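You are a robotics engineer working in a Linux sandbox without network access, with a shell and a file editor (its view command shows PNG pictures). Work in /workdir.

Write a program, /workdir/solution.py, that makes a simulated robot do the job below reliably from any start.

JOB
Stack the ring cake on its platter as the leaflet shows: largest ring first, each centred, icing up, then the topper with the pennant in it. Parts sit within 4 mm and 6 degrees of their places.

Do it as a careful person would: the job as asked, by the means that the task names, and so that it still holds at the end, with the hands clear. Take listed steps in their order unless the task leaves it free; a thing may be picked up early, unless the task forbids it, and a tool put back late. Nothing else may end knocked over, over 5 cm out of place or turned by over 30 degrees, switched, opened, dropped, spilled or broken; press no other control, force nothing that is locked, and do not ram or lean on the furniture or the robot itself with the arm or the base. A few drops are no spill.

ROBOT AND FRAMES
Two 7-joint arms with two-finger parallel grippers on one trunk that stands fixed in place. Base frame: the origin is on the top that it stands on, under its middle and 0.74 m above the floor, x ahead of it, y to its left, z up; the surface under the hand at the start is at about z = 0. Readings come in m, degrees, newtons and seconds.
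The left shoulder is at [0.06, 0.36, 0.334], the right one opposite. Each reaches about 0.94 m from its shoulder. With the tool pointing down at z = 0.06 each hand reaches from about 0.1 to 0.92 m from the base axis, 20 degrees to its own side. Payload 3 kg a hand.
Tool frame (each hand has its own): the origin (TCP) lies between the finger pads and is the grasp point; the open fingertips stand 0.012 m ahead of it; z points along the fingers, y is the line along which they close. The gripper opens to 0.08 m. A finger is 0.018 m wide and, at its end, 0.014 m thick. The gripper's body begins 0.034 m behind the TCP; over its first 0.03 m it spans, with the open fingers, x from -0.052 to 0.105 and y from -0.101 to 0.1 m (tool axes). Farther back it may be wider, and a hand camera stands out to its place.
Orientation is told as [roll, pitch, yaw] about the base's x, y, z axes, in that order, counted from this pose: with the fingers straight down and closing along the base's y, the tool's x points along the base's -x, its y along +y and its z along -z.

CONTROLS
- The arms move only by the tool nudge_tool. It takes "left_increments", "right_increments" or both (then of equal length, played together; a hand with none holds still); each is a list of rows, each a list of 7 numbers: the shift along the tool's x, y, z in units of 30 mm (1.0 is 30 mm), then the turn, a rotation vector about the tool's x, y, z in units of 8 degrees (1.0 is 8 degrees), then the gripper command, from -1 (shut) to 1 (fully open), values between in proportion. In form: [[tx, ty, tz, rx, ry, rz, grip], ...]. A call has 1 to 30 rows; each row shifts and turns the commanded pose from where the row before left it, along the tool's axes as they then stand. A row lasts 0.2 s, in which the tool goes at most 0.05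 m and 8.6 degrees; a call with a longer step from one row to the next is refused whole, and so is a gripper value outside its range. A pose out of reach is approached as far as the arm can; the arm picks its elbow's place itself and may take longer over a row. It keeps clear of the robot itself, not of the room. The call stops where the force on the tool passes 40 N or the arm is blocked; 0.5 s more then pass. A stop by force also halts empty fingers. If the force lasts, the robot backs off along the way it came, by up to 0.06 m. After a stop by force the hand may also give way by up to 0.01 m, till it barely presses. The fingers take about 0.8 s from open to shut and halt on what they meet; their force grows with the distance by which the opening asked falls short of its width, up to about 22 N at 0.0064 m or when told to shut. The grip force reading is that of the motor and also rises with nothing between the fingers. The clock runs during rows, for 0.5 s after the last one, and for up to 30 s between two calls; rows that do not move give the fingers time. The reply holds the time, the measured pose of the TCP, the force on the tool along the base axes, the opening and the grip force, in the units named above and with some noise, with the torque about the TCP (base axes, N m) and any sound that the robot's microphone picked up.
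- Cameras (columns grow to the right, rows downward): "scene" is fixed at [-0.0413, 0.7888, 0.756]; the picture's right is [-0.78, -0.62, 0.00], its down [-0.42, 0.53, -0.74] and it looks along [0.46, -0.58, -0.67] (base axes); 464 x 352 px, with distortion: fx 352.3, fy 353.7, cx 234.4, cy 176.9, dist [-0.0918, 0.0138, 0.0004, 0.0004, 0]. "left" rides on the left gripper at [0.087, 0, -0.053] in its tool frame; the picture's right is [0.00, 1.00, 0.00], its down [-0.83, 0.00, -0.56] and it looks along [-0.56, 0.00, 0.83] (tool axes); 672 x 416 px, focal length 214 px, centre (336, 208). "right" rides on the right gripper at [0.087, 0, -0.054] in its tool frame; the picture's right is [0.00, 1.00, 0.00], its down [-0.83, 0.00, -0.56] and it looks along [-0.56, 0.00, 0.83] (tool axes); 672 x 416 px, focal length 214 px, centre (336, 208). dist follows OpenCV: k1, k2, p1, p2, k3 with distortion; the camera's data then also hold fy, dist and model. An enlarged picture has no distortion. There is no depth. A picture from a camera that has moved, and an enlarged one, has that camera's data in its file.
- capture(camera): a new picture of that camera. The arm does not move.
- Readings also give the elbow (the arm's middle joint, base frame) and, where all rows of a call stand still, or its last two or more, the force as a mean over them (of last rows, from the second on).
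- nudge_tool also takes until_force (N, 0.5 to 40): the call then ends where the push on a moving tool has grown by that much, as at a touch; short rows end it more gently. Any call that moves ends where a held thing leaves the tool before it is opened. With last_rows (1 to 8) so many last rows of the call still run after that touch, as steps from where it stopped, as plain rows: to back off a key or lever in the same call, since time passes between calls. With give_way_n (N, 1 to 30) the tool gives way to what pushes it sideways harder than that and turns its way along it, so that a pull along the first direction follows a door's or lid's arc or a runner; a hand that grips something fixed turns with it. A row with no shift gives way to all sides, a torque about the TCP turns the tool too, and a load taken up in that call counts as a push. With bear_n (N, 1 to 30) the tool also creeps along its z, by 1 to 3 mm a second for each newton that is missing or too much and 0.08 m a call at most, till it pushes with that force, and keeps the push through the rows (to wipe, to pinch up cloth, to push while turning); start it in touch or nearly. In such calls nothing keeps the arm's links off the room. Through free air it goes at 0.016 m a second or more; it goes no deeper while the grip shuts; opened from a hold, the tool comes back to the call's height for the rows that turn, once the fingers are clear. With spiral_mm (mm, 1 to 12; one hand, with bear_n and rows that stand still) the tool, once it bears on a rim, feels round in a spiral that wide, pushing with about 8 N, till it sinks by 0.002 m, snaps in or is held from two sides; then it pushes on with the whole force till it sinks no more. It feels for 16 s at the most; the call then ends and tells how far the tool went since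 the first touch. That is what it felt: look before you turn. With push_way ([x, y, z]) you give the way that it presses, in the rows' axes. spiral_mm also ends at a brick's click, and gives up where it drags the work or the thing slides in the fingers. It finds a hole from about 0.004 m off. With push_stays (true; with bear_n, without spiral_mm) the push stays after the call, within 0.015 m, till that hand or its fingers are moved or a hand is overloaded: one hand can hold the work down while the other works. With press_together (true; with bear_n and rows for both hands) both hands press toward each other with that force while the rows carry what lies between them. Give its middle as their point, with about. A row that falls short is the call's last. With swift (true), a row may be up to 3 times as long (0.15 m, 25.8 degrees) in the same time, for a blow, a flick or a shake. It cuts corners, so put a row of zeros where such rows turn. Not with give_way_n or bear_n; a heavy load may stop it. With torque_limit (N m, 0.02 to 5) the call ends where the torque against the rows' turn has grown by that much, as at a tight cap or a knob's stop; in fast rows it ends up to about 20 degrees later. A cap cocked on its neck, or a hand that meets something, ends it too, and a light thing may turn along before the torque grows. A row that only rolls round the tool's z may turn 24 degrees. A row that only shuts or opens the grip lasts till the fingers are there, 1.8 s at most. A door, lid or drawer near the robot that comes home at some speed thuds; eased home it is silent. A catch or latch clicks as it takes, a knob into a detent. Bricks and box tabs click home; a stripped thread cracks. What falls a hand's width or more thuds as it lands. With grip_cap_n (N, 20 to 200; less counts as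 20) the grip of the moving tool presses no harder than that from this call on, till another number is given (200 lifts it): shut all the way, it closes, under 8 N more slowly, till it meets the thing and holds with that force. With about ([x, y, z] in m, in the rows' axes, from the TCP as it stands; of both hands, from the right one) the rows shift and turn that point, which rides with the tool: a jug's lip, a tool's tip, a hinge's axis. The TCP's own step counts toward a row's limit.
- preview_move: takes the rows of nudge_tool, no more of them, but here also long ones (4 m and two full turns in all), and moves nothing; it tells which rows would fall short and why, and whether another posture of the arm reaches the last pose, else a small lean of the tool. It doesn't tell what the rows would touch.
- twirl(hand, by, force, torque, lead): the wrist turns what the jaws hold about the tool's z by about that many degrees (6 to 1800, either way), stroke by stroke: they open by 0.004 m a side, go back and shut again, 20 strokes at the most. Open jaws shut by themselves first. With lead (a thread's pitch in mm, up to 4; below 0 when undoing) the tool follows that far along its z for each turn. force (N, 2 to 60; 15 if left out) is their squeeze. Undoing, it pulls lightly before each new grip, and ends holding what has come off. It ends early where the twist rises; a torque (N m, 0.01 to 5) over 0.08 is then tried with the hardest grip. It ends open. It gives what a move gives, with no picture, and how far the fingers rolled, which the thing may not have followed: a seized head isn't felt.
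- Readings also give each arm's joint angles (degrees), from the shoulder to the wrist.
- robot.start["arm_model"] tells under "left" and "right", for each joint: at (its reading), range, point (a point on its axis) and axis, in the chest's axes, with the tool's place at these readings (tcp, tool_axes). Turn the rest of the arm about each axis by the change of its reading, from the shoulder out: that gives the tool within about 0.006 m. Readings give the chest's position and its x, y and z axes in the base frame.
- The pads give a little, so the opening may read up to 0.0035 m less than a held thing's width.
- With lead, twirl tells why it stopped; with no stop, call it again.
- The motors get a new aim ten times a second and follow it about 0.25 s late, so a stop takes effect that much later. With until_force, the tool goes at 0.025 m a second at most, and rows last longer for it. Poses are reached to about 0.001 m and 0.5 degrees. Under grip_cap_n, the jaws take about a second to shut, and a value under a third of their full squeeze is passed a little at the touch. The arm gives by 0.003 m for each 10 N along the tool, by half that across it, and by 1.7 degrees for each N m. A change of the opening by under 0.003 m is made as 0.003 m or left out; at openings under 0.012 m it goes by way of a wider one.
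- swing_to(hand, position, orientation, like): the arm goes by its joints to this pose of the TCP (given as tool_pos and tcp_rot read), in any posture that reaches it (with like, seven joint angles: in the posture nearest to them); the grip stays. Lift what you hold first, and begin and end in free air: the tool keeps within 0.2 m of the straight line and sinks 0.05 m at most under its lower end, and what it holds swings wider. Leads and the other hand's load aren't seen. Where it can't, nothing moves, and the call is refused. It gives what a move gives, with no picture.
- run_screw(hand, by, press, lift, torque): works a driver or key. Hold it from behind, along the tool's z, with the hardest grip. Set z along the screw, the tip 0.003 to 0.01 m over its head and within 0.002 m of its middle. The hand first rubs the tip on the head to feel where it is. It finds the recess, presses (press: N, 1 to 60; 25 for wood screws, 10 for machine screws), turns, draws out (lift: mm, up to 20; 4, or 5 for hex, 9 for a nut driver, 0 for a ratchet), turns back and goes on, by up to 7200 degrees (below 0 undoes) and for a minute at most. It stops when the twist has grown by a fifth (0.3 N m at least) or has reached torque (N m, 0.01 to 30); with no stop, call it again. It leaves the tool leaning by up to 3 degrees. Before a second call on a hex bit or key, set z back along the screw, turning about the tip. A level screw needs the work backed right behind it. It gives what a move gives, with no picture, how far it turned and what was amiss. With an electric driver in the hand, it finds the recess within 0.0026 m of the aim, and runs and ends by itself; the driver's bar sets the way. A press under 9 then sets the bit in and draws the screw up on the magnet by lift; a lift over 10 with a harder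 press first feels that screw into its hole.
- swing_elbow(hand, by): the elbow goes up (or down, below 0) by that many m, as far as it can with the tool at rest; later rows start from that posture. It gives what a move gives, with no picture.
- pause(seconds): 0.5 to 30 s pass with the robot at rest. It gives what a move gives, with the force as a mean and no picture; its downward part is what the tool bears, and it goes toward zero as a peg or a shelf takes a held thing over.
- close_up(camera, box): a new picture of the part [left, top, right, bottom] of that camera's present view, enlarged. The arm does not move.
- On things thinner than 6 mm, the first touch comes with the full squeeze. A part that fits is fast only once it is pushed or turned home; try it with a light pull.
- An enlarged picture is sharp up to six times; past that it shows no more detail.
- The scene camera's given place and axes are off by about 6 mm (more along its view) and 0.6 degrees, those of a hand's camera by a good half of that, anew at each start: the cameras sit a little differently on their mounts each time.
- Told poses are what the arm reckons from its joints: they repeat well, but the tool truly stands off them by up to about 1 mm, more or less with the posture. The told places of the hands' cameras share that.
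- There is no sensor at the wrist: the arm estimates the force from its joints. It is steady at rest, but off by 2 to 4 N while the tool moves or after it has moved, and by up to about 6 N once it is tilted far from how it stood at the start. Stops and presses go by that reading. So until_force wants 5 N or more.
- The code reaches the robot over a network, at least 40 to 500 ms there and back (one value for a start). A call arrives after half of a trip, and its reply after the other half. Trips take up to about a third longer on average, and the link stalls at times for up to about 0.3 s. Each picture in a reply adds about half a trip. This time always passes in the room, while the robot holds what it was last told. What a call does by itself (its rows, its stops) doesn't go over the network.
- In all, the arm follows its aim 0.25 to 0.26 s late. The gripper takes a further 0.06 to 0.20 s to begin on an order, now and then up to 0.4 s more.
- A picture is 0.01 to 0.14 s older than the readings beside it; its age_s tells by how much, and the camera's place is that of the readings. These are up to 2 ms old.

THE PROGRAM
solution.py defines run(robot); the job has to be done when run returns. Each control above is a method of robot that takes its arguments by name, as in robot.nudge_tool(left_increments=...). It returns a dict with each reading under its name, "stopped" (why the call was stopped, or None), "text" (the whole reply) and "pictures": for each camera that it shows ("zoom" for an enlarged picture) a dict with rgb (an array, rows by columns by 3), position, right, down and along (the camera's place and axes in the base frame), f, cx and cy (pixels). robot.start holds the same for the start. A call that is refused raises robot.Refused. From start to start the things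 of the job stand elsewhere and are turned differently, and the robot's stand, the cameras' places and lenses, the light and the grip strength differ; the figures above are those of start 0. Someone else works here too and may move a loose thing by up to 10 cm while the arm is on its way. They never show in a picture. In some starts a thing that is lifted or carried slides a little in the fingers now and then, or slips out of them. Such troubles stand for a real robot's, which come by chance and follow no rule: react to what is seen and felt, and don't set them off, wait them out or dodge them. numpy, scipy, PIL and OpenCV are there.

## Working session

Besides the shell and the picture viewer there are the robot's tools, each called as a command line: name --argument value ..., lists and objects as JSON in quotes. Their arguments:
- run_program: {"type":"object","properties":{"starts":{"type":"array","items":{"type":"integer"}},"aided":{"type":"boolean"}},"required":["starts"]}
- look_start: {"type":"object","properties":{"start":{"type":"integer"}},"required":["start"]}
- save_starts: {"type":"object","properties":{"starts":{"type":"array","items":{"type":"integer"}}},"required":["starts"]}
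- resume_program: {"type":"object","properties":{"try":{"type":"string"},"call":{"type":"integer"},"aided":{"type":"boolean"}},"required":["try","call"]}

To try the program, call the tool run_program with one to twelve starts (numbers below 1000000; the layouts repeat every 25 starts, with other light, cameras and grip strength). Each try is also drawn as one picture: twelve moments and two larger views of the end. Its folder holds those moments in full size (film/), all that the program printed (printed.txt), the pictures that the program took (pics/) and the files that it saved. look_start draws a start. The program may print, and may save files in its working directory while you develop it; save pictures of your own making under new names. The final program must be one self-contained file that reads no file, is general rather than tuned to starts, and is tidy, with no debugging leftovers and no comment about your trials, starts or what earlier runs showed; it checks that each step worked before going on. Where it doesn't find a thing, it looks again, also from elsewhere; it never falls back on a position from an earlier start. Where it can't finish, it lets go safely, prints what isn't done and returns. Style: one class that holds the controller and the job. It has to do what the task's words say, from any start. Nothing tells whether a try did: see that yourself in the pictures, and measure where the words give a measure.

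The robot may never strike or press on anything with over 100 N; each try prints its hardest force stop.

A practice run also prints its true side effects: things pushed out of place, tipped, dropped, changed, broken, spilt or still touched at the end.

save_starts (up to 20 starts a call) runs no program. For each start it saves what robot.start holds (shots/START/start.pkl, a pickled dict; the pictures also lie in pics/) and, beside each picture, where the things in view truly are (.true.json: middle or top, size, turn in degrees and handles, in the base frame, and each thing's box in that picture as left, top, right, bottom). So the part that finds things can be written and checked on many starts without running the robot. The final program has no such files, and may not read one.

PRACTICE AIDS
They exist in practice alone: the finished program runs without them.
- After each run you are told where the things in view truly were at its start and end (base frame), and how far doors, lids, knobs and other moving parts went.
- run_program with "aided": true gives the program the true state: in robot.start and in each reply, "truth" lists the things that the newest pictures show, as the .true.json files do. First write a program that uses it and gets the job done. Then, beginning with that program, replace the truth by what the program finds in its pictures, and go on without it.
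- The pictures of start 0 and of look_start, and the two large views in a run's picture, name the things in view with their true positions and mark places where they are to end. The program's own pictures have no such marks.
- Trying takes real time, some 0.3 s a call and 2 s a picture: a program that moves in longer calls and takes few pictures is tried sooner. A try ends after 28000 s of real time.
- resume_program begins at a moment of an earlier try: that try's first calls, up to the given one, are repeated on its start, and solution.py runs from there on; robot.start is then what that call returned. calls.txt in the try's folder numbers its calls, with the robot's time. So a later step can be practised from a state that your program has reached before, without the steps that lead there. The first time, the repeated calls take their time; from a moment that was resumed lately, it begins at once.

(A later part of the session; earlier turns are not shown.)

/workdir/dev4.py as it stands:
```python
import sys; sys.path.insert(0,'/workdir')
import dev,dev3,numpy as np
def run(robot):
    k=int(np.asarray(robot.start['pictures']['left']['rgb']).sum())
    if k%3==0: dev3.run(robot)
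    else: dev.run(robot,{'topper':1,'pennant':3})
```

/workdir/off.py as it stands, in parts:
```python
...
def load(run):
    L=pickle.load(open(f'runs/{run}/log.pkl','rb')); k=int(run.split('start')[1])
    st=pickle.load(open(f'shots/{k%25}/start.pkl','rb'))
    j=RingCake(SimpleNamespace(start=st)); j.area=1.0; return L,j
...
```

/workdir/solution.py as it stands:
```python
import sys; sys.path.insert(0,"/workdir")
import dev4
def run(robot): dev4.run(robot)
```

```bash
cd /workdir && cp job.py solution.py; for r in 246 248; do echo == $r; awk '/^PLAN topper/{f=1} f' runs/073_start$r/out.txt | grep -v -E "^   (see|check topper  |held|sight 0)" | sed -e 's/nudge_tool stopped in//; s/the force on the tool changed by as much as was asked.*/FORCE/; s/tilt [0-9]* nudge_tool//' | cut -c1-190; done
```

```text
== 246
PLAN topper ('right', ([0.485, 0.274, 0.038], 30, 0), ([0.299, 0.249, 0.188], 30, 0)) 521.6 399
   grip 0.017 0.0232 29.2 z 0.0384 
   INJECT topper [0.4839, 0.2749, 0.0888] call 411
   LOST topper [0.4838, 0.2748, 0.129] 549.8
   SPOT topper True 0.81 0.5,-1.0,-0.0 430
   check topper FAIL 186.3,24.6,-150.0 true 185.0,25.0,-7.0 0 560.9
   ZOOM 50 1.00 -0.0,-0.5,1.0 icing 0.19
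   HOLE 50 0.18 
   check 50  -0.4,0.3,0.0 true 0.0,0.0,130.4 0 564.9
PLAN topper ('right', ([0.486, 0.274, 0.038], 30, 0), ([0.3, 0.249, 0.188], 30, 0)) 564.9 435
   grip 0.017 0.0232 25.8 z 0.0378 
PLAN pennant ('right', ([0.484, 0.208, 0.075], 90, 0), ([0.299, 0.25, 0.244], 90, 0)) 599.9 458
   grip 0.0 0.006 37.2 z 0.0753 
   INJECT pennant [0.484, 0.2093, 0.1365] call 469
   LOST pennant [0.4842, 0.2091, 0.1753] 629.2
   SPOT pennant True 0.82 FALLEN mid [0.543, 0.138, 0.019] tilt 92 head 92 | [0.533, 0.182, 0.022] tilt 90 yaw 12.0 487
   SPOT pennant True 0.96 FALLEN mid [0.534, 0.182, 0.022] tilt 89 head -78 | [0.533, 0.182, 0.022] tilt 90 yaw 12.0 495
   check pennant FAIL 212.8,-29.1,-164.5 true 233.0,-49.5,-23.0 90 652.8
PLAN pennant None 664.2 499
DETOUR pennant ('left', ([0.513, 0.209, 0.02], -18, 6), ([0.358, -0.006, 0.02], -175, 6)) 664.2 499
   ! 677.1  row 16 (left hand): FORCE
   SHORT 10.0 [-0.6, 0.1, 0.8]
   MOVED 150 [0.3, 0.25, 0.032] [0.303, 0.263, 0.032]  679.9 L [0.5121, 0.211, 0.0252] R [0.19, -0.7096, 0.3538]
   MOVED 140 [0.299, 0.25, 0.045] [0.302, 0.262, 0.045]  679.9 L [0.5121, 0.211, 0.0252] R [0.19, -0.7096, 0.3538]
   MOVED 130 [0.301, 0.25, 0.058] [0.304, 0.263, 0.058]  679.9 L [0.5121, 0.211, 0.0252] R [0.19, -0.7096, 0.3538]
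   MOVED 120 [0.3, 0.25, 0.071] [0.304, 0.263, 0.071]  679.9 L [0.5121, 0.211, 0.0252] R [0.19, -0.7096, 0.3538]
   MOVED 110 [0.299, 0.25, 0.084] [0.303, 0.263, 0.084]  679.9 L [0.5121, 0.211, 0.0252] R [0.19, -0.7096, 0.3538]
   MOVED 100 [0.3, 0.25, 0.097] [0.303, 0.262, 0.097]  679.9 L [0.5121, 0.211, 0.0252] R [0.19, -0.7096, 0.3538]
   MOVED 90 [0.3, 0.249, 0.11] [0.303, 0.262, 0.11]  679.9 L [0.5121, 0.211, 0.0252] R [0.19, -0.7096, 0.3538]
   MOVED 80 [0.299, 0.25, 0.123] [0.302, 0.262, 0.123]  679.9 L [0.5121, 0.211, 0.0252] R [0.19, -0.7096, 0.3538]
   MOVED 70 [0.3, 0.25, 0.136] [0.304, 0.262, 0.136]  679.9 L [0.5121, 0.211, 0.0252] R [0.19, -0.7096, 0.3538]
   MOVED 60 [0.3, 0.25, 0.149] [0.303, 0.263, 0.149]  679.9 L [0.5121, 0.211, 0.0252] R [0.19, -0.7096, 0.3538]
   MOVED 50 [0.3, 0.25, 0.162] [0.303, 0.263, 0.162]  679.9 L [0.5121, 0.211, 0.0252] R [0.19, -0.7096, 0.3538]
   MOVED topper [0.3, 0.25, 0.178] [0.303, 0.263, 0.178]  679.9 L [0.5121, 0.211, 0.0252] R [0.19, -0.7096, 0.3538]
   MOVED board [0.36, 0.145, 0.013] [0.365, 0.159, 0.013]  679.9 L [0.5121, 0.211, 0.0252] R [0.19, -0.7096, 0.3538]
   MOVED platter [0.3, 0.25, 0.015] [0.303, 0.263, 0.015]  679.9 L [0.5121, 0.211, 0.0252] R [0.19, -0.7096, 0.3538]
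   grip 0.0 0.0 29.1 z 0.0252 FAIL
   SPOT pennant True 0.86 FALLEN mid [0.537, 0.197, 0.026] tilt 74 head -83 | [0.536, 0.196, 0.023] tilt 89 yaw 11.0 515
   SPOT pennant True 0.95 FALLEN mid [0.536, 0.196, 0.023] tilt 89 head -81 | [0.536, 0.196, 0.023] tilt 89 yaw 11.0 523
   check pennant FAIL 217.0,-13.9,-164.8 true 233.0,-48.5,-23.0 89 700.5
PLAN pennant None 712.3 527
DETOUR pennant None 712.3 527
SWEEP pennant ('right', [0.527, 0.133, 0.019], [-0.009, 0.049, 0.0], [0.27, 0.05, -0.96]) 527
   ! 740.1  row 18 (right hand): FORCE
   SHORT 3.1 [-0.1, -0.9, 0.7]
   SPOT pennant True 0.83 FALLEN mid [0.537, 0.194, 0.018] tilt 82 head -81 | [0.536, 0.196, 0.023] tilt 89 yaw 11.0 540
   SPOT pennant True 0.96 FALLEN mid [0.536, 0.196, 0.023] tilt 89 head -81 | [0.536, 0.196, 0.023] tilt 89 yaw 11.0 548
   check pennant FAIL 213.5,-26.6,-164.6 true 233.0,-48.5,-23.0 89 764.7
PLAN pennant None 776.3 552
DETOUR pennant None 776.3 552
SWEEP pennant ('right', [0.527, 0.133, 0.019], [-0.009, 0.049, 0.0], [0.27, 0.05, -0.96]) 552
   ! 803.5  row 18 (right hand): FORCE
   SHORT 3.6 [0.0, -0.6, 1.8]
   SPOT pennant True 0.91 FALLEN mid [0.537, 0.182, 0.046] tilt 0 head 0 | [0.536, 0.196, 0.023] tilt 89 yaw 11.0 565
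   SPOT pennant True 0.95 FALLEN mid [0.536, 0.196, 0.023] tilt 89 head -81 | [0.536, 0.196, 0.023] tilt 89 yaw 11.0 573
   check pennant FAIL 213.3,-26.0,-165.5 true 233.0,-48.5,-23.0 89 828.6
PLAN pennant None 839.7 577
DETOUR pennant None 839.7 577
SWEEP pennant ('right', [0.523, 0.133, 0.019], [-0.006, 0.034, 0.0], [0.27, 0.05, -0.96]) 577
   ! 868.5  row 7 (right hand): FORCE
   SHORT 3.1 [0.4, -0.9, -0.5]
   MOVED pennant [0.536, 0.196, 0.023] [0.532, 0.226, 0.022]  872.1 L [0.1901, 0.7102, 0.354] R [0.5166, 0.1674, 0.0204]
   SPOT pennant True 0.91 FALLEN mid [0.534, 0.205, 0.046] tilt 0 head 0 | [0.532, 0.226, 0.022] tilt 89 yaw 10.0 593
   SPOT pennant True 0.98 FALLEN mid [0.532, 0.226, 0.022] tilt 88 head -81 | [0.532, 0.226, 0.022] tilt 89 yaw 10.0 601
   check pennant FAIL 208.0,3.8,-165.0 true 229.0,-18.5,-23.0 89 897.4
PLAN pennant None 909.2 605
DETOUR pennant None 909.2 605
SWEEP pennant ('right', [0.526, 0.164, 0.019], [-0.006, 0.034, 0.0], [0.27, 0.05, -0.96]) 605
   ! 939.6  row 4 (right hand): FORCE
   SHORT 7.1 [-1.4, 0.0, 1.7]
   MOVED pennant [0.532, 0.226, 0.022] [0.529, 0.256, 0.02]  943.2 L [0.1896, 0.7101, 0.3539] R [0.5189, 0.1984, 0.0242]
   SPOT pennant True 0.89 FALLEN mid [0.531, 0.258, 0.028] tilt 80 head -82 | [0.529, 0.256, 0.02] tilt 89 yaw 10.0 621
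   SPOT pennant True 0.87 FALLEN mid [0.53, 0.256, 0.021] tilt 88 head -81 | [0.529, 0.256, 0.02] tilt 89 yaw 10.0 629
   check pennant FAIL 205.5,33.4,-163.3 true 226.0,11.5,-23.0 89 969.2
PLAN pennant None 980.7 633
DETOUR pennant None 980.7 633
SWEEP pennant ('right', [0.519, 0.191, 0.022], [-0.006, 0.034, 0.0], [0.21, 0.32, -0.92]) 633
   ! 1009.5  row 8 (right hand): FORCE
   SHORT 3.2 [-1.2, -1.6, -0.1]
   MOVED pennant [0.529, 0.256, 0.02] [0.533, 0.266, 0.021]  1012.9 L [0.1899, 0.7105, 0.3537] R [0.5145, 0.2167, 0.0235]
   ! 1012.9  row 9 (right hand): FORCE
   SPOT pennant True 0.99 FALLEN mid [0.535, 0.264, 0.016] tilt 89 head -86 | [0.533, 0.266, 0.021] tilt 89 yaw 6.0 649
   SPOT pennant True 0.99 FALLEN mid [0.533, 0.265, 0.02] tilt 88 head -86 | [0.533, 0.266, 0.021] tilt 89 yaw 6.0 657
   check pennant FAIL 211.7,43.9,-165.0 true 230.0,21.5,-23.0 89 1040.2
PLAN pennant None 1051.6 661
DETOUR pennant None 1051.6 661
SWEEP pennant ('left', [0.515, 0.203, 0.022], [0.0, 0.02, 0.0], [0.26, 0.28, -0.92]) 661
   ! 1073.5  row 6 (left hand): FORCE
   SHORT 3.1 [-1.1, 0.3, 2.6]
   SPOT pennant True 0.98 FALLEN mid [0.534, 0.269, 0.029] tilt 69 head -88 | [0.533, 0.267, 0.021] tilt 89 yaw 5.0 673
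   SPOT pennant True 0.97 FALLEN mid [0.534, 0.267, 0.023] tilt 88 head -86 | [0.533, 0.267, 0.021] tilt 89 yaw 5.0 681
   check pennant FAIL 213.7,46.4,-163.5 true 230.0,22.5,-23.0 89 1095.3
PLAN pennant None 1106.9 685
DETOUR pennant None 1106.9 685
SWEEP pennant ('left', [0.512, 0.206, 0.017], [0.0, 0.02, 0.0], [0.0, 0.0, -1.0]) 685
   ! 1128.4  row 6 (left hand): FORCE
   SHORT 3.1 [1.0, 1.0, 1.3]
   MOVED pennant [0.533, 0.267, 0.021] [0.537, 0.281, 0.022]  1131.2 L [0.5116, 0.2261, 0.0186] R [0.1899, -0.71, 0.3535]
   SPOT pennant True 0.92 FALLEN mid [0.54, 0.281, 0.025] tilt 86 head -99 | [0.537, 0.281, 0.022] tilt 89 yaw -1.0 697
   SPOT pennant False 0.47 [0.537, 0.281, 0.022] tilt 89 yaw -1.0 705
   SPOT pennant True 0.70 FALLEN mid [0.536, 0.235, 0.025] tilt 84 head 95 | [0.537, 0.281, 0.022] tilt 89 yaw -1.0 711
   SPOT pennant True 0.79 FALLEN mid [0.537, 0.28, 0.022] tilt 88 head -92 | [0.537, 0.281, 0.022] tilt 89 yaw -1.0 719
   check pennant FAIL 220.7,60.4,-164.9 true 234.0,36.5,-23.0 89 1180.3
   REFUSED swing_to {'hand': 'right', 'position': [0.25858449770065894, 0.21753762300741544, 0.32], 'orientation': [0.0, 20.000000000000004, -135.0], 'like': [74.27140947689213, 0.0, 0.0, 12
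   ! 1190.5 nudge_tool None None ['right hand out of reach, approached as far as the arm can: row 8 (row 8: the arm would meet the other arm; short by 0.013 m and 3.0 degrees)']
   ! 1191.3 nudge_tool None None ['right hand out of reach, approached as far as the arm can: row 1 (row 1: the arm would meet the other arm; short by 0.018 m and 0.0 degrees)']
PLAN pennant None 1201.8 727
DETOUR pennant None 1201.8 727
SWEEP pennant ('left', [0.511, 0.34, 0.017], [-0.0, -0.02, 0.0], [0.0, 0.0, -1.0]) 727
   ! 1223.1  row 6 (left hand): FORCE
   SHORT 3.4 [-0.3, 0.3, 1.7]
   ! 1226.0  row 6 (left hand): FORCE
   SPOT pennant True 0.97 FALLEN mid [0.54, 0.28, 0.021] tilt 86 head -100 | [0.537, 0.281, 0.022] tilt 89 yaw -1.0 739
   SPOT pennant True 0.99 FALLEN mid [0.537, 0.28, 0.022] tilt 87 head -92 | [0.537, 0.281, 0.022] tilt 89 yaw -1.0 747
   check pennant FAIL 221.4,60.7,-165.2 true 234.0,36.5,-23.0 89 1245.5
Not in place: pennant
END 150:0,0 140:-1,-1 130:1,0 120:0,0 110:-1,0 100:0,-1 90:0,-1 80:-1,-1 70:0,-1 60:0,0 50:0,0 topper:0,0 pennant:234,37/89 1266.3
== 248
PLAN topper ('right', ([0.485, 0.275, 0.038], 30, 0), ([0.303, 0.25, 0.188], 30, 0)) 484.8 382
   grip 0.017 0.0223 31.1 z 0.0391 
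   INJECT topper [0.3828, 0.2617, 0.226] call 394
   LOST topper [0.3829, 0.262, 0.265] 513.6
   SPOT topper True 1.00 FALLEN mid [0.456, 0.33, 0.021] tilt 101 head -156 | [0.456, 0.329, 0.02] tilt 99 yaw -98.0 413
   SPOT topper True 0.88 FALLEN mid [0.456, 0.33, 0.021] tilt 101 head -157 | [0.456, 0.329, 0.02] tilt 99 yaw -98.0 421
   check topper FAIL 162.5,84.3,-145.4 true 156.0,79.0,-14.0 99 534.5
   ZOOM 50 1.00 -0.0,0.8,3.6 icing 0.15
   HOLE 50 0.17 
   check 50  2.4,-1.1,0.0 true 2.0,-1.0,130.4 0 540.0
PLAN topper None 540.0 426
DETOUR topper ('left', ([0.455, 0.331, 0.025], -67, 12), ([0.359, -0.005, 0.025], -145, 12)) 540.0 426
   grip 0.017 0.0409 39.2 z 0.0254 
   SPOT topper True 0.97 FALLEN mid [0.359, -0.006, 0.02] tilt 102 head 125 | [0.358, -0.006, 0.02] tilt 99 yaw -176.0 447
   SPOT topper True 0.86 FALLEN mid [0.359, -0.006, 0.021] tilt 101 head 126 | [0.358, -0.006, 0.02] tilt 99 yaw -176.0 455
   check topper FAIL 63.3,-264.3,-145.0 true 58.0,-256.0,-14.0 99 584.4
   ZOOM 50 1.00 0.7,0.1,3.3 icing 0.16
   HOLE 50 0.18 
   check 50  1.9,-1.1,0.0 true 2.0,-1.0,130.4 0 590.5
PLAN topper ('right', ([0.352, 0.004, 0.025], 125, 26), ([0.305, 0.244, 0.19], 120, 75)) 590.5 460
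   grip 0.017 0.0223 34.2 z 0.0259 
   ! 603.8  row 4 (right hand): the held thing left the tool; the commanded pose is now the measured one None 
   LOST topper [0.3518, 0.0032, 0.0959] 612.9
   SPOT topper True 0.92 FALLEN mid [0.357, 0.003, 0.019] tilt 103 head 125 | [0.355, 0.002, 0.02] tilt 99 yaw -175.0 483
   SPOT topper True 0.85 FALLEN mid [0.357, 0.003, 0.021] tilt 101 head 126 | [0.355, 0.002, 0.02] tilt 99 yaw -175.0 491
   check topper FAIL 60.7,-255.2,-145.4 true 55.0,-248.0,-14.0 99 626.0
   ZOOM 50 1.00 0.8,0.3,3.3 icing 0.16
   HOLE 50 0.18 
   check 50  1.9,-1.1,0.0 true 2.0,-1.0,130.4 0 632.6
PLAN topper ('right', ([0.35, 0.012, 0.024], 126, 26), ([0.305, 0.245, 0.19], 120, 75)) 632.6 496
   grip 0.017 0.0226 38.1 z 0.0253 
   REFUSED swing_to {'hand': 'right', 'position': [0.2573627862776147, 0.2045574005145637, 0.32], 'orientation': [0.0, 20.000000000000004, -135.0], 'like': [74.02054800215456, 0.0, 0.0, 120.
   REFUSED swing_to {'hand': 'right', 'position': [0.2573627862776147, 0.2045574005145637, 0.32], 'orientation': [0.0, 20.000000000000004, -135.0], 'like': [74.02054800215456, 0.0, 0.0, 120.
   ! 669.3 nudge_tool None None ['right hand out of reach, approached as far as the arm can: row 17 (row 17: the arm would meet the other arm; short by 0.008 m and 8.0 degrees)']
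PLAN pennant ('right', ([0.485, 0.209, 0.075], 90, 0), ([0.301, 0.251, 0.244], 90, 0)) 680.0 524
   grip 0.0 0.0058 39.0 z 0.0748 
   ! 701.2 nudge_tool None thud 
   INJECT pennant [0.3672, 0.2364, 0.2654] call 537
   LOST pennant [0.3672, 0.2362, 0.3056] 714.5
   SPOT pennant False 0.62 [0.345, 0.183, 0.032] tilt 138 yaw 58.0 555
   SPOT pennant False 0.38 [0.345, 0.183, 0.032] tilt 138 yaw 58.0 561
   SPOT pennant False 0.55 [0.345, 0.183, 0.032] tilt 138 yaw 58.0 567
   SPOT pennant True 0.63 FALLEN mid [0.353, 0.121, 0.046] tilt 0 head 0 | [0.345, 0.183, 0.032] tilt 138 yaw 58.0 573
   SPOT pennant False 0.61 [0.345, 0.183, 0.032] tilt 138 yaw 58.0 581
   SPOT pennant True 0.91 FALLEN mid [0.349, 0.185, 0.046] tilt 0 head 0 | [0.345, 0.183, 0.032] tilt 138 yaw 58.0 587
   SPOT pennant True 0.53 FALLEN mid [0.335, 0.188, 0.011] tilt 83 head -50 | [0.345, 0.183, 0.032] tilt 138 yaw 58.0 595
   check pennant FAIL -5.7,-42.5,-173.2 true 45.0,-48.5,-36.0 138 799.3
PLAN pennant None 809.6 599
DETOUR pennant None 809.6 599
SWEEP pennant None 599
   SPOT pennant True 0.91 FALLEN mid [0.347, 0.183, 0.046] tilt 0 head 0 | [0.345, 0.183, 0.032] tilt 138 yaw 58.0 603
   SPOT pennant True 0.60 FALLEN mid [0.339, 0.189, 0.014] tilt 82 head -58 | [0.345, 0.183, 0.032] tilt 138 yaw 58.0 611
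   check pennant FAIL 3.0,-35.7,-174.6 true 45.0,-48.5,-36.0 138 831.2
PLAN pennant None 831.2 611
DETOUR pennant None 831.2 611
SWEEP pennant None 611
   SPOT pennant True 0.91 FALLEN mid [0.346, 0.184, 0.046] tilt 0 head 0 | [0.345, 0.183, 0.032] tilt 138 yaw 58.0 615
   SPOT pennant True 0.62 FALLEN mid [0.339, 0.189, 0.014] tilt 82 head -58 | [0.345, 0.183, 0.032] tilt 138 yaw 58.0 623
   check pennant FAIL 3.1,-35.5,-174.8 true 45.0,-48.5,-36.0 138 862.4
PLAN pennant None 862.4 623
DETOUR pennant None 862.4 623
SWEEP pennant None 623
   SPOT pennant True 0.91 FALLEN mid [0.346, 0.185, 0.046] tilt 0 head 0 | [0.345, 0.183, 0.032] tilt 138 yaw 58.0 627
   SPOT pennant True 0.59 FALLEN mid [0.339, 0.189, 0.013] tilt 85 head -58 | [0.345, 0.183, 0.032] tilt 138 yaw 58.0 635
   check pennant FAIL 2.7,-34.7,-174.3 true 45.0,-48.5,-36.0 138 893.8
PLAN pennant None 893.8 635
DETOUR pennant None 893.8 635
SWEEP pennant None 635
   SPOT pennant True 0.88 FALLEN mid [0.346, 0.184, 0.046] tilt 0 head 0 | [0.345, 0.183, 0.032] tilt 138 yaw 58.0 639
   SPOT pennant True 0.58 FALLEN mid [0.339, 0.189, 0.013] tilt 82 head -58 | [0.345, 0.183, 0.032] tilt 138 yaw 58.0 647
   check pennant FAIL 3.2,-35.6,-175.0 true 45.0,-48.5,-36.0 138 926.1
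PLAN pennant None 926.1 647
DETOUR pennant None 926.1 647
SWEEP pennant None 647
   SPOT pennant True 0.91 FALLEN mid [0.346, 0.186, 0.046] tilt 0 head 0 | [0.345, 0.183, 0.032] tilt 138 yaw 58.0 651
   SPOT pennant True 0.53 FALLEN mid [0.336, 0.187, 0.014] tilt 87 head -51 | [0.345, 0.183, 0.032] tilt 138 yaw 58.0 659
   check pennant FAIL -5.2,-41.6,-167.9 true 45.0,-48.5,-36.0 138 956.4
PLAN pennant None 956.4 659
DETOUR pennant None 956.4 659
SWEEP pennant None 659
   SPOT pennant True 0.91 FALLEN mid [0.346, 0.184, 0.046] tilt 0 head 0 | [0.345, 0.183, 0.032] tilt 138 yaw 58.0 663
   SPOT pennant True 0.61 FALLEN mid [0.339, 0.189, 0.013] tilt 82 head -58 | [0.345, 0.183, 0.032] tilt 138 yaw 58.0 671
   check pennant FAIL 3.1,-35.6,-175.1 true 45.0,-48.5,-36.0 138 985.5
PLAN pennant None 985.5 671
DETOUR pennant None 985.5 671
SWEEP pennant None 671
   SPOT pennant True 0.91 FALLEN mid [0.346, 0.185, 0.046] tilt 0 head 0 | [0.345, 0.183, 0.032] tilt 138 yaw 58.0 675
   SPOT pennant True 0.61 FALLEN mid [0.339, 0.189, 0.014] tilt 83 head -58 | [0.345, 0.183, 0.032] tilt 138 yaw 58.0 683
   check pennant FAIL 3.4,-35.4,-173.8 true 45.0,-48.5,-36.0 138 1015.7
PLAN pennant None 1015.7 683
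DETOUR pennant None 1015.7 683
SWEEP pennant None 683
   SPOT pennant True 0.91 FALLEN mid [0.347, 0.184, 0.046] tilt 0 head 0 | [0.345, 0.183, 0.032] tilt 138 yaw 58.0 687
   SPOT pennant True 0.57 FALLEN mid [0.339, 0.189, 0.014] tilt 82 head -58 | [0.345, 0.183, 0.032] tilt 138 yaw 58.0 695
   check pennant FAIL 3.0,-35.4,-174.7 true 45.0,-48.5,-36.0 138 1047.2
PLAN pennant None 1047.2 695
DETOUR pennant None 1047.2 695
SWEEP pennant None 695
   SPOT pennant True 0.91 FALLEN mid [0.347, 0.184, 0.046] tilt 0 head 0 | [0.345, 0.183, 0.032] tilt 138 yaw 58.0 699
   SPOT pennant True 0.55 FALLEN mid [0.339, 0.189, 0.014] tilt 82 head -57 | [0.345, 0.183, 0.032] tilt 138 yaw 58.0 707
   check pennant FAIL 3.3,-35.5,-174.5 true 45.0,-48.5,-36.0 138 1077.0
Not in place: pennant
END 150:0,0 140:1,-1 130:0,0 120:1,0 110:1,0 100:1,0 90:1,-1 80:0,1 70:0,0 60:0,1 50:2,0 topper:1,0 pennant:45,-49/138 1091.8
```

```bash
cd /workdir && for r in 251 255; do echo == $r; awk '/^PLAN topper/{f=1} f' runs/073_start$r/out.txt | grep -v -E "^   (see|check topper  |held|sight 0|ZOOM|HOLE|check 50|REFUSED)" | sed -e 's/nudge_tool stopped in//; s/the force on the tool changed by as much as was asked.*/FORCE/; s/tilt [0-9]* nudge_tool//' | cut -c1-170 | head -78; done
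```

```text
== 251
PLAN topper ('right', ([0.486, 0.275, 0.038], 30, 0), ([0.3, 0.25, 0.188], 30, 0)) 530.0 381
   grip 0.017 0.023 22.6 z 0.0377 
   ! 544.6  row 4 (right hand): the held thing left the tool; the commanded pose is now the measured one None 
   LOST topper [0.4844, 0.2745, 0.1081] 554.6
   SPOT topper True 1.00 0.5,-0.3,-0.0 406
   check topper FAIL 184.9,25.5,-150.0 true 184.0,26.0,-7.0 0 566.0
PLAN topper ('right', ([0.485, 0.276, 0.038], 40, 0), ([0.3, 0.25, 0.188], 40, 0)) 570.2 411
   grip 0.017 0.023 22.4 z 0.0388 
PLAN pennant ('right', ([0.486, 0.208, 0.075], 90, 0), ([0.3, 0.25, 0.244], 90, 0)) 607.1 434
   grip 0.0 0.006 37.9 z 0.075 
   INJECT pennant [0.4589, 0.2149, 0.1502] call 445
   ! 624.3 nudge_tool None thud 
   LOST pennant [0.4586, 0.2143, 0.191] 637.5
   SPOT pennant True 0.98 FALLEN mid [0.446, 0.183, 0.007] tilt 93 head -29 | [0.446, 0.182, 0.007] tilt 89 yaw -118.0 463
   SPOT pennant True 0.99 FALLEN mid [0.446, 0.183, 0.008] tilt 88 head -28 | [0.446, 0.182, 0.007] tilt 89 yaw -118.0 471
   check pennant FAIL 117.5,-30.7,-164.3 true 146.0,-49.5,-25.0 89 660.0
PLAN pennant None 671.2 475
DETOUR pennant ('left', ([0.432, 0.21, 0.022], -38, 24), ([0.36, -0.005, 0.022], -5, 24)) 671.2 475
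   ! 684.9  row 20 (left hand): FORCE
   SHORT 2.8 [-1.9, -1.8, 2.2]
   grip 0.0 0.0043 37.7 z 0.0201 
   INJECT pennant [0.3753, 0.0423, 0.0686] call 487
   SPOT pennant True 1.00 FALLEN mid [0.4, 0.035, 0.007] tilt 93 head -15 | [0.399, 0.036, 0.007] tilt 89 yaw -105.0 499
   SPOT pennant True 1.00 FALLEN mid [0.399, 0.035, 0.008] tilt 89 head -15 | [0.399, 0.036, 0.007] tilt 89 yaw -105.0 507
   check pennant FAIL 62.7,-186.2,-164.3 true 99.0,-195.5,-25.0 89 722.0
PLAN pennant ('right', ([0.408, 0.051, 0.021], -15, 15), ([0.306, 0.239, 0.22], 120, 75)) 734.4 511
   grip 0.0 0.0043 38.4 z 0.0192 
   ! 755.7 nudge_tool None thud 
   LOST pennant [0.4082, 0.0531, 0.091] 757.2
   SPOT pennant True 1.00 FALLEN mid [0.401, 0.034, 0.006] tilt 92 head -13 | [0.4, 0.034, 0.007] tilt 89 yaw -102.0 531
   SPOT pennant True 0.99 FALLEN mid [0.401, 0.035, 0.008] tilt 89 head -12 | [0.4, 0.034, 0.007] tilt 89 yaw -102.0 539
   check pennant FAIL 63.2,-187.9,-164.1 true 100.0,-197.5,-25.0 89 773.3
PLAN pennant ('right', ([0.409, 0.051, 0.022], -12, 15), ([0.306, 0.239, 0.22], 120, 75)) 784.3 543
   grip 0.0 0.0043 38.1 z 0.0193 
   LOST pennant [0.409, 0.0517, 0.0911] 807.1
   SPOT pennant True 1.00 FALLEN mid [0.402, 0.033, 0.008] tilt 91 head -10 | [0.402, 0.033, 0.007] tilt 89 yaw -100.0 563
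   SPOT pennant True 1.00 FALLEN mid [0.402, 0.033, 0.008] tilt 89 head -10 | [0.402, 0.033, 0.007] tilt 89 yaw -100.0 571
   check pennant FAIL 63.2,-191.2,-164.2 true 102.0,-198.5,-25.0 89 822.8
PLAN pennant ('right', ([0.409, 0.049, 0.022], -10, 15), ([0.306, 0.239, 0.22], 120, 75)) 833.6 575
   ! 846.2  row 21 (right hand): FORCE
   SHORT 1.8 [-1.3, 1.1, 1.0]
   grip 0.0 0.004 37.8 z 0.0195 
   LOST pennant [0.4094, 0.0503, 0.0916] 856.3
   SPOT pennant True 1.00 FALLEN mid [0.402, 0.024, 0.007] tilt 91 head -8 | [0.401, 0.024, 0.007] tilt 89 yaw -98.0 595
   SPOT pennant True 1.00 FALLEN mid [0.402, 0.025, 0.008] tilt 89 head -8 | [0.401, 0.024, 0.007] tilt 89 yaw -98.0 603
   check pennant FAIL 62.0,-201.0,-163.8 true 101.0,-207.5,-25.0 89 872.1
PLAN pennant ('right', ([0.409, 0.041, 0.022], -8, 15), ([0.306, 0.24, 0.22], 120, 75)) 883.8 607
   ! 896.7  row 21 (right hand): FORCE
   SHORT 1.9 [-1.5, 1.9, 0.4]
   grip 0.0 0.004 38.3 z 0.0197 
   LOST pennant [0.4082, 0.042, 0.0912] 907.0
   SPOT pennant True 1.00 FALLEN mid [0.402, 0.016, 0.006] tilt 92 head -6 | [0.401, 0.016, 0.007] tilt 89 yaw -96.0 627
   SPOT pennant True 0.99 FALLEN mid [0.401, 0.016, 0.008] tilt 88 head -6 | [0.401, 0.016, 0.007] tilt 89 yaw -96.0 635
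   check pennant FAIL 61.1,-211.2,-164.6 true 101.0,-215.5,-25.0 89 922.4
PLAN pennant ('right', ([0.407, 0.033, 0.022], -6, 14), ([0.306, 0.239, 0.22], 120, 75)) 934.7 639
   ! 947.3  row 21 (right hand): FORCE
   SHORT 2.3 [-0.8, 1.8, 0.7]
   grip 0.0 0.004 38.1 z 0.0196 
   LOST pennant [0.4084, 0.0337, 0.0904] 957.5
   SPOT pennant True 1.00 FALLEN mid [0.404, 0.014, 0.007] tilt 91 head -3 | [0.404, 0.014, 0.007] tilt 89 yaw -93.0 659
   SPOT pennant True 0.99 FALLEN mid [0.404, 0.014, 0.008] tilt 89 head -3 | [0.404, 0.014, 0.007] tilt 89 yaw -93.0 667
   check pennant FAIL 62.2,-214.6,-164.4 true 104.0,-217.5,-25.0 89 973.2
PLAN pennant ('right', ([0.409, 0.032, 0.021], -3, 15), ([0.306, 0.24, 0.22], 120, 75)) 983.8 671
   ! 996.2  row 20 (right hand): FORCE
   SHORT 2.0 [-0.1, 0.9, 0.4]
   grip 0.0 0.004 38.2 z 0.0194 
   LOST pennant [0.409, 0.0322, 0.0914] 1006.4
   SPOT pennant True 0.99 FALLEN mid [0.404, 0.006, 0.007] tilt 91 head -2 | [0.404, 0.006, 0.007] tilt 89 yaw -92.0 691
   SPOT pennant True 0.99 FALLEN mid [0.404, 0.006, 0.008] tilt 89 head -2 | [0.404, 0.006, 0.007] tilt 89 yaw -92.0 699
   check pennant FAIL 61.9,-224.2,-164.3 true 104.0,-225.5,-25.0 89 1022.8
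PLAN pennant ('right', ([0.409, 0.023, 0.022], -2, 14), ([0.306, 0.239, 0.22], 120, 75)) 1035.8 703
   ! 1048.4  row 20 (right hand): FORCE
   SHORT 2.0 [-1.9, 2.3, 0.7]
   grip 0.0 0.004 37.9 z 0.0195 
   LOST pennant [0.4081, 0.024, 0.0914] 1058.7
   SPOT pennant True 0.99 FALLEN mid [0.406, -0.0, 0.005] tilt 93 head 0 | [0.405, 0.0, 0.007] tilt 89 yaw -90.0 723
   SPOT pennant True 1.00 FALLEN mid [0.405, 0.0, 0.008] tilt 89 head 0 | [0.405, 0.0, 0.007] tilt 89 yaw -90.0 731
   check pennant FAIL 62.5,-231.0,-164.2 true 105.0,-231.5,-25.0 89 1074.5
== 255
PLAN topper ('right', ([0.485, 0.275, 0.038], 30, 0), ([0.3, 0.249, 0.188], 30, 0)) 511.7 381
   grip 0.017 0.0222 20.7 z 0.0382 
   ! 528.6 nudge_tool None thud 
   INJECT topper [0.301, 0.2492, 0.2384] call 393
   LOST topper [0.2999, 0.2495, 0.2785] 543.1
   SPOT topper True 0.84 FALLEN mid [0.196, 0.288, 0.023] tilt 83 head 167 | [0.174, 0.294, 0.015] tilt 99 yaw -102.0 416
   SPOT topper True 0.87 FALLEN mid [0.191, 0.289, 0.013] tilt 81 head 167 | [0.174, 0.294, 0.015] tilt 99 yaw -102.0 424
   check topper FAIL -98.8,37.5,-156.3 true -126.0,44.0,-19.0 99 567.4
PLAN topper None 572.2 429
DETOUR topper None 572.2 429
SWEEP topper None 429
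   ! 590.2 nudge_tool None None ['right hand out of reach, approached as far as the arm can: row 1 (row 1: the arm would meet the other arm; short by 0.03 m and 0.0 degre
   SPOT topper False 0.44 [0.174, 0.294, 0.015] tilt 99 yaw -102.0 438
   SPOT topper True 0.46 FALLEN mid [0.479, 0.282, 0.029] tilt 167 head -39 | [0.174, 0.294, 0.015] tilt 99 yaw -102.0 444
   SPOT topper True 0.87 FALLEN mid [0.174, 0.294, 0.016] tilt 101 head -15 | [0.174, 0.294, 0.015] tilt 99 yaw -102.0 452
   check topper FAIL -136.3,46.7,-150.0 true -126.0,44.0,-19.0 99 614.4
PLAN topper None 620.7 457
DETOUR topper None 620.7 457
SWEEP topper None 457
   ! 640.7 nudge_tool None None ['right hand out of reach, approached as far as the arm can: row 2 (row 2: the arm would meet the other arm; short by 0.022 m and 1.0 degr
   SPOT topper True 0.46 FALLEN mid [0.477, 0.267, 0.029] tilt 175 head 55 | [0.174, 0.294, 0.015] tilt 99 yaw -102.0 466
   SPOT topper False 0.21 [0.174, 0.294, 0.015] tilt 99 yaw -102.0 474
   SPOT topper True 0.52 FALLEN mid [0.479, 0.283, 0.029] tilt 165 head -43 | [0.174, 0.294, 0.015] tilt 99 yaw -102.0 480
   SPOT topper True 0.87 FALLEN mid [0.175, 0.294, 0.016] tilt 100 head -15 | [0.174, 0.294, 0.015] tilt 99 yaw -102.0 488
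   check topper FAIL -136.3,46.8,-149.9 true -126.0,44.0,-19.0 99 682.3
PLAN topper None 687.7 493
DETOUR topper None 687.7 493
SWEEP topper None 493
   ! 707.7 nudge_tool None None ['right hand out of reach, approached as far as the arm can: row 2 (row 2: the arm would meet the other arm; short by 0.022 m and 1.0 degr
   SPOT topper True 0.50 FALLEN mid [0.477, 0.267, 0.029] tilt 176 head 50 | [0.174, 0.294, 0.015] tilt 99 yaw -102.0 502
   SPOT topper False 0.21 [0.174, 0.294, 0.015] tilt 99 yaw -102.0 510
   SPOT topper True 0.46 FALLEN mid [0.48, 0.282, 0.029] tilt 167 head -40 | [0.174, 0.294, 0.015] tilt 99 yaw -102.0 516
   SPOT topper True 0.85 FALLEN mid [0.175, 0.294, 0.016] tilt 100 head -15 | [0.174, 0.294, 0.015] tilt 99 yaw -102.0 524
   check topper FAIL -135.9,46.6,-150.1 true -126.0,44.0,-19.0 99 748.8
PLAN topper None 755.0 529
DETOUR topper None 755.0 529
SWEEP topper None 529
   ! 775.0 nudge_tool None None ['right hand out of reach, approached as far as the arm can: row 2 (row 2: the arm would meet the other arm; short by 0.022 m and 1.0 degr
   SPOT topper False 0.42 [0.174, 0.294, 0.015] tilt 99 yaw -102.0 538
   SPOT topper True 0.54 FALLEN mid [0.48, 0.283, 0.029] tilt 164 head -46 | [0.174, 0.294, 0.015] tilt 99 yaw -102.0 544
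   SPOT topper True 0.86 FALLEN mid [0.175, 0.295, 0.017] tilt 100 head -15 | [0.174, 0.294, 0.015] tilt 99 yaw -102.0 552
   check topper FAIL -136.0,47.2,-149.6 true -126.0,44.0,-19.0 99 802.4
PLAN topper None 808.6 557
DETOUR topper None 808.6 557
SWEEP topper None 557
   ! 828.3 nudge_tool None None ['right hand out of reach, approached as far as the arm can: row 2 (row 2: the arm would meet the other arm; short by 0.023 m and 1.0 degr
   SPOT topper False 0.44 [0.174, 0.294, 0.015] tilt 99 yaw -102.0 565
   SPOT topper False 0.44 [0.174, 0.294, 0.015] tilt 99 yaw -102.0 571
   SPOT topper True 0.53 FALLEN mid [0.197, 0.275, 0.023] tilt 87 head 166 | [0.174, 0.294, 0.015] tilt 99 yaw -102.0 577
   SPOT topper True 0.83 FALLEN mid [0.192, 0.289, 0.014] tilt 81 head 168 | [0.174, 0.294, 0.015] tilt 99 yaw -102.0 585
   check topper FAIL -98.6,36.9,-155.8 true -126.0,44.0,-19.0 99 866.4
   ! 870.1 nudge_tool None None ['right hand out of reach, approached as far as the arm can: row 2 (row 2: the arm would meet the other arm; short by 0.028 m and 0.0 degr
PLAN topper None 882.0 594
DETOUR topper None 882.0 594
SWEEP topper None 594
   ! 899.6 nudge_tool None None ['right hand out of reach, approached as far as the arm can: row 1 (row 1: the arm would meet the other arm; short by 0.028 m and 0.0 degr
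   SPOT topper True 0.46 FALLEN mid [0.478, 0.267, 0.029] tilt 176 head 60 | [0.174, 0.294, 0.015] tilt 99 yaw -102.0 603
   SPOT topper False 0.20 [0.174, 0.294, 0.015] tilt 99 yaw -102.0 611
   SPOT topper False 0.44 [0.174, 0.294, 0.015] tilt 99 yaw -102.0 617
   SPOT topper True 0.49 FALLEN mid [0.196, 0.278, 0.021] tilt 88 head 167 | [0.174, 0.294, 0.015] tilt 99 yaw -102.0 623
   SPOT topper True 0.81 FALLEN mid [0.192, 0.289, 0.014] tilt 79 head 167 | [0.174, 0.294, 0.015] tilt 99 yaw -102.0 631
   check topper FAIL -98.9,36.8,-156.3 true -126.0,44.0,-19.0 99 953.7
   ! 957.4 nudge_tool None None ['right hand out of reach, approached as far as the arm can: row 2 (row 2: the arm would meet the other arm; short by 0.032 m and 0.0 degr
PLAN topper None 969.8 640
DETOUR topper None 969.8 640
SWEEP topper None 640
   ! 988.1 nudge_tool None None ['right hand out of reach, approached as far as the arm can: row 1 (row 1: the arm would meet the other arm; short by 0.03 m and 0.0 degre
   SPOT topper True 0.46 FALLEN mid [0.477, 0.266, 0.029] tilt 175 head 67 | [0.174, 0.294, 0.015] tilt 99 yaw -102.0 649
   SPOT topper False 0.22 [0.174, 0.294, 0.015] tilt 99 yaw -102.0 657
   SPOT topper True 0.46 FALLEN mid [0.479, 0.282, 0.029] tilt 164 head -49 | [0.174, 0.294, 0.015] tilt 99 yaw -102.0 663
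   SPOT topper True 0.85 FALLEN mid [0.174, 0.294, 0.016] tilt 101 head -15 | [0.174, 0.294, 0.015] tilt 99 yaw -102.0 671
   check topper FAIL -136.4,46.9,-149.7 true -126.0,44.0,-19.0 99 1028.4
PLAN topper None 1033.9 676
DETOUR topper None 1033.9 676
SWEEP topper None 676
   ! 1053.5 nudge_tool None None ['right hand out of reach, approached as far as the arm can: row 2 (row 2: the arm would meet the other arm; short by 0.023 m and 1.0 deg
   SPOT topper False 0.40 [0.174, 0.294, 0.015] tilt 99 yaw -102.0 685
   SPOT topper True 0.52 FALLEN mid [0.479, 0.283, 0.029] tilt 167 head -44 | [0.174, 0.294, 0.015] tilt 99 yaw -102.0 691
```

```bash
cd /workdir && for f in runs/0[4-7]*/out.txt; do awk -v f=$f '/^(PLAN|DETOUR) pennant \(/{p=$0; lying=($0 ~ /0\.0[12][0-9]*\], -?[0-9]+, [0-9]+\), \(/)} /^   grip 0.0 / && lying {g=$0; getline a; getline b; res=(a ~ /LOST|left the tool/ || b ~ /LOST/) ? "LOST":"ok"; if (a ~ /INJECT/ || b ~ /INJECT/) res="ok(inj)"; if (a ~ /SPOT/) res="ok(det)"; split(p,q,/[\]\[]/); print substr(f,6,13), substr(p,1,6), q[2], q[3], g, res; lying=0}' $f; done | cut -c1-150 | tail -70
```

```text
050_start57/o DETOUR 0.398, 0.168, 0.019 , 177, 0), (    grip 0.0 0.0 32.1 z 0.024 FAIL ok(det)
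050_start57/o PLAN p 0.398, 0.168, 0.017 , 177, 2), (    grip 0.0 0.0046 42.1 z 0.0199  ok
050_start62/o PLAN p 0.442, 0.178, 0.021 , 45, 15), (    grip 0.0 0.0041 38.8 z 0.0209  ok
050_start63/o DETOUR 0.406, 0.164, 0.018 , 117, 0), (    grip 0.0 0.0046 21.4 z 0.0184  ok(inj)
050_start63/o PLAN p 0.372, 0.025, 0.02 , -7, 15), (    grip 0.0 0.0043 21.8 z 0.0205  ok
065_start234/ PLAN p 0.469, 0.112, 0.021 , -46, 15), (    grip 0.0 0.0044 31.8 z 0.0202  ok
065_start234/ PLAN p 0.47, 0.111, 0.021 , -47, 16), (    grip 0.0 0.0042 31.8 z 0.0209  ok(inj)
065_start234/ DETOUR 0.468, 0.113, 0.019 , 131, 0), (    grip 0.0 0.0044 31.5 z 0.0215  ok
065_start234/ PLAN p 0.359, -0.054, 0.021 , 175, 15), (    grip 0.0 0.0046 32.1 z 0.0207  ok
072_start249/ DETOUR 0.406, 0.178, 0.02 , 100, 6), (    grip 0.0 0.0046 27.0 z 0.0182  ok(det)
072_start249/ PLAN p 0.362, -0.004, 0.021 , -5, 15), (    grip 0.0 0.0045 26.7 z 0.0219  LOST
072_start249/ PLAN p 0.363, -0.004, 0.021 , -5, 15), (    grip 0.0 0.0045 27.2 z 0.0223  LOST
072_start249/ PLAN p 0.365, -0.004, 0.022 , -5, 16), (    grip 0.0 0.0045 26.9 z 0.0215  LOST
072_start249/ PLAN p 0.36, -0.006, 0.021 , -25, 15), (    grip 0.0 0.0042 26.6 z 0.0205  ok
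072_start250/ PLAN p 0.441, 0.117, 0.021 , -140, 16), (    grip 0.0 0.0044 34.6 z 0.0229  LOST
072_start250/ PLAN p 0.442, 0.117, 0.021 , -140, 15), (    grip 0.0 0.0044 34.3 z 0.0223  ok
072_start251/ DETOUR 0.437, 0.195, 0.02 , 158, 6), (    grip 0.0 0.0045 37.4 z 0.0183  ok(det)
072_start251/ PLAN p 0.38, 0.004, 0.022 , 26, 15), (    grip 0.0 0.004 37.8 z 0.0204  ok
072_start253/ PLAN p 0.44, 0.087, 0.02 , -139, 7), (    grip 0.0 0.0043 39.9 z 0.0204  ok
072_start254/ DETOUR 0.456, 0.114, 0.019 , -70, 0), (    grip 0.0 0.0043 39.9 z 0.0186  ok(det)
072_start254/ PLAN p 0.364, -0.056, 0.02 , -4, 14), (    grip 0.0 0.0043 39.9 z 0.0203  ok
072_start256/ DETOUR 0.474, 0.178, 0.019 , 22, 0), (    grip 0.0 0.0075 29.0 z 0.0181  ok(det)
072_start256/ PLAN p 0.39, -0.027, 0.022 , 143, 15), (    grip 0.0 0.0041 29.3 z 0.0207  ok
072_start257/ DETOUR 0.457, 0.177, 0.02 , 7, 0), (    grip 0.0 0.0047 23.6 z 0.022  ok(det)
072_start257/ DETOUR 0.351, -0.001, 0.02 , 145, 0), (    grip 0.0 0.0045 23.0 z 0.0185  ok(det)
072_start257/ PLAN p 0.361, -0.005, 0.021 , 85, 15), (    grip 0.0 0.0043 23.1 z 0.0211  ok
073_start246/ DETOUR 0.513, 0.209, 0.02 , -18, 6), (    grip 0.0 0.0 29.1 z 0.0252 FAIL ok(det)
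073_start247/ PLAN p 0.358, -0.01, 0.019 , 13, 15), (    grip 0.0 0.0042 40.2 z 0.0191  ok(inj)
073_start247/ PLAN p 0.364, -0.013, 0.02 , 12, 15), (    grip 0.0 0.0039 40.2 z 0.0196  ok
073_start249/ DETOUR 0.399, 0.17, 0.024 , 12, 24), (    grip 0.0 0.0046 27.4 z 0.0197  ok(inj)
073_start249/ PLAN p 0.356, 0.037, 0.021 , 98, 14), (    grip 0.0 0.0045 26.8 z 0.0203  ok
073_start251/ DETOUR 0.432, 0.21, 0.022 , -38, 24), (    grip 0.0 0.0043 37.7 z 0.0201  ok(inj)
073_start251/ PLAN p 0.408, 0.051, 0.021 , -15, 15), (    grip 0.0 0.0043 38.4 z 0.0192  LOST
073_start251/ PLAN p 0.409, 0.051, 0.022 , -12, 15), (    grip 0.0 0.0043 38.1 z 0.0193  LOST
073_start251/ PLAN p 0.409, 0.049, 0.022 , -10, 15), (    grip 0.0 0.004 37.8 z 0.0195  LOST
073_start251/ PLAN p 0.409, 0.041, 0.022 , -8, 15), (    grip 0.0 0.004 38.3 z 0.0197  LOST
073_start251/ PLAN p 0.407, 0.033, 0.022 , -6, 14), (    grip 0.0 0.004 38.1 z 0.0196  LOST
073_start251/ PLAN p 0.409, 0.032, 0.021 , -3, 15), (    grip 0.0 0.004 38.2 z 0.0194  LOST
073_start251/ PLAN p 0.409, 0.023, 0.022 , -2, 14), (    grip 0.0 0.004 37.9 z 0.0195  LOST
073_start251/ PLAN p 0.41, 0.018, 0.021 , 0, 15), (    grip 0.0 0.004 37.5 z 0.0198  LOST
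073_start252/ DETOUR 0.468, 0.169, 0.026 , 22, 0), (    grip 0.0 0.0 34.4 z 0.0244 FAIL ok(det)
073_start252/ DETOUR 0.514, 0.176, 0.02 , -5, 6), (    grip 0.0 0.0043 44.0 z 0.0179  ok(inj)
073_start252/ PLAN p 0.38, 0.056, 0.021 , 90, 16), (    grip 0.0 0.0041 43.9 z 0.0221  ok
073_start257/ PLAN p 0.441, 0.108, 0.022 , -140, 16), (    grip 0.0 0.0045 22.7 z 0.02  ok
```

```bash
cd /workdir && cat > t72.py <<'EOF'
import pickle,sys,numpy as np
L=pickle.load(open('runs/%s/log.pkl'%sys.argv[1],'rb'))
for i in range(int(sys.argv[2]),int(sys.argv[3])):
    e=L[i]; l=e['last']; h=sys.argv[4]; T=e['T'].get(sys.argv[5])
    print(i,e['m'],e['tag'],l['time'],l[h+'_tool_pos'],l[h+'_tcp_rot'],l[h+'_wrist_force'],l[h+'_gripper_width'],l[h+'_gripper_force'],e['r'].get('heard'),str(e['r'].get('stopped'))[:20],T and (T['centre'],T['tilt'],T['yaw']))
EOF
python t72.py 073_start251 578 592 right pennant; python t72.py 073_start251 514 526 right pennant
```

```text
578 nudge_tool  838.8 [0.4091, 0.0499, 0.0967] [4.7, 13.7, -8.8] [-0.5, 0.4, -0.2] 0.024 0.1 None None ([0.402, 0.033, 0.007], 89, -100.0)
579 close_up pick pennant 838.8 [0.4091, 0.0499, 0.0967] [4.7, 13.7, -8.8] [-0.5, 0.4, -0.2] 0.024 0.1 None None ([0.402, 0.033, 0.007], 89, -100.0)
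580 nudge_tool  840.3 [0.4095, 0.0491, 0.0511] [4.0, 14.6, -9.0] [-1.8, 0.8, 0.8] 0.024 0.1 None None ([0.402, 0.033, 0.007], 89, -100.0)
581 close_up pick pennant 840.3 [0.4095, 0.0491, 0.0511] [4.0, 14.6, -9.0] [-1.8, 0.8, 0.8] 0.024 0.1 None None ([0.402, 0.033, 0.007], 89, -100.0)
582 nudge_tool  841.4 [0.4095, 0.0486, 0.0452] [5.2, 14.7, -8.7] [-1.5, 1.2, 0.6] 0.024 0.1 None None ([0.402, 0.033, 0.007], 89, -100.0)
583 nudge_tool  846.2 [0.4103, 0.0506, 0.0191] [-0.1, 14.4, -8.5] [-1.3, 1.1, 1.0] 0.024 0.0 None stopped in row 21 (r ([0.402, 0.032, 0.007], 89, -100.0)
584 nudge_tool  847.2 [0.4103, 0.0507, 0.0191] [0.0, 14.4, -8.5] [-2.1, 0.6, 3.4] 0.024 0.0 None None ([0.402, 0.032, 0.007], 89, -100.0)
585 nudge_tool  848.7 [0.4106, 0.0508, 0.0195] [0.0, 14.4, -8.5] [-1.9, 1.0, 4.7] 0.004 37.8 None None ([0.405, 0.033, 0.007], 89, -98.0)
586 nudge_tool  850.2 [0.4091, 0.0496, 0.0516] [0.0, 14.4, -8.5] [-0.5, 1.3, -0.3] 0.004 37.9 None None ([0.404, 0.032, 0.037], 89, -99.0)
587 pause  851.3 [0.409, 0.0497, 0.0514] [0.0, 14.4, -8.5] [-0.4, 1.3, -0.2] 0.004 38.3 None None ([0.404, 0.032, 0.037], 89, -99.0)
588 pause  852.5 [0.409, 0.0497, 0.0515] [0.0, 14.4, -8.5] [-0.5, 1.3, -0.3] 0.004 37.8 None None ([0.404, 0.032, 0.037], 89, -99.0)
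589 pause  853.6 [0.409, 0.0497, 0.0515] [0.0, 14.4, -8.5] [-0.4, 1.3, -0.3] 0.004 38.1 None None ([0.404, 0.032, 0.037], 89, -99.0)
590 nudge_tool  854.9 [0.409, 0.0497, 0.0514] [0.0, 14.4, -8.5] [-0.4, 1.3, -0.2] 0.024 0.1 None None ([0.401, 0.024, 0.007], 89, -98.0)
591 nudge_tool  856.3 [0.4094, 0.0503, 0.0916] [0.0, 14.4, -8.5] [-1.5, 1.8, -0.7] 0.024 0.1 None None ([0.401, 0.024, 0.007], 89, -98.0)
514 nudge_tool  739.5 [0.4072, 0.0511, 0.096] [5.0, 14.0, -13.5] [-1.9, 0.9, -0.7] 0.024 0.1 None None ([0.399, 0.036, 0.007], 89, -105.0)
515 close_up pick pennant 739.5 [0.4072, 0.0511, 0.096] [5.0, 14.0, -13.5] [-1.9, 0.9, -0.7] 0.024 0.1 None None ([0.399, 0.036, 0.007], 89, -105.0)
516 nudge_tool  741.1 [0.408, 0.0525, 0.051] [4.1, 14.2, -13.7] [-1.1, 0.1, -0.2] 0.024 0.1 None None ([0.399, 0.036, 0.007], 89, -105.0)
517 close_up pick pennant 741.1 [0.408, 0.0525, 0.051] [4.1, 14.2, -13.7] [-1.1, 0.1, -0.2] 0.024 0.1 None None ([0.399, 0.036, 0.007], 89, -105.0)
518 nudge_tool  742.2 [0.4081, 0.0523, 0.0451] [5.2, 14.5, -13.4] [-1.5, 0.6, 1.5] 0.024 0.0 None None ([0.399, 0.036, 0.007], 89, -105.0)
519 nudge_tool  747.0 [0.4087, 0.0535, 0.0192] [0.0, 14.5, -13.2] [-2.7, 0.0, 5.6] 0.0243 1.1 None None ([0.399, 0.036, 0.007], 89, -105.0)
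520 nudge_tool  748.1 [0.4089, 0.0537, 0.0192] [0.0, 14.5, -13.2] [-3.7, -0.6, 8.4] 0.0243 1.0 None None ([0.399, 0.036, 0.007], 89, -105.0)
521 nudge_tool  749.5 [0.409, 0.0538, 0.0192] [0.1, 14.4, -13.1] [-1.3, -0.7, 9.1] 0.0043 38.4 None None ([0.402, 0.036, 0.007], 89, -103.0)
522 nudge_tool  751.0 [0.4081, 0.0532, 0.0509] [0.0, 14.5, -13.2] [-0.7, 0.9, -0.6] 0.004 37.9 None None ([0.401, 0.036, 0.037], 89, -103.0)
523 pause  752.1 [0.408, 0.0532, 0.0507] [0.0, 14.5, -13.2] [-0.6, 0.8, -0.7] 0.004 38.0 None None ([0.401, 0.036, 0.037], 89, -103.0)
524 pause  753.3 [0.4081, 0.0532, 0.0507] [0.0, 14.5, -13.2] [-0.7, 0.8, -0.7] 0.004 38.0 None None ([0.401, 0.036, 0.037], 89, -103.0)
525 pause  754.5 [0.4081, 0.0532, 0.0507] [0.0, 14.5, -13.2] [-0.7, 0.8, -0.8] 0.004 38.3 None None ([0.401, 0.036, 0.037], 89, -103.0)
```

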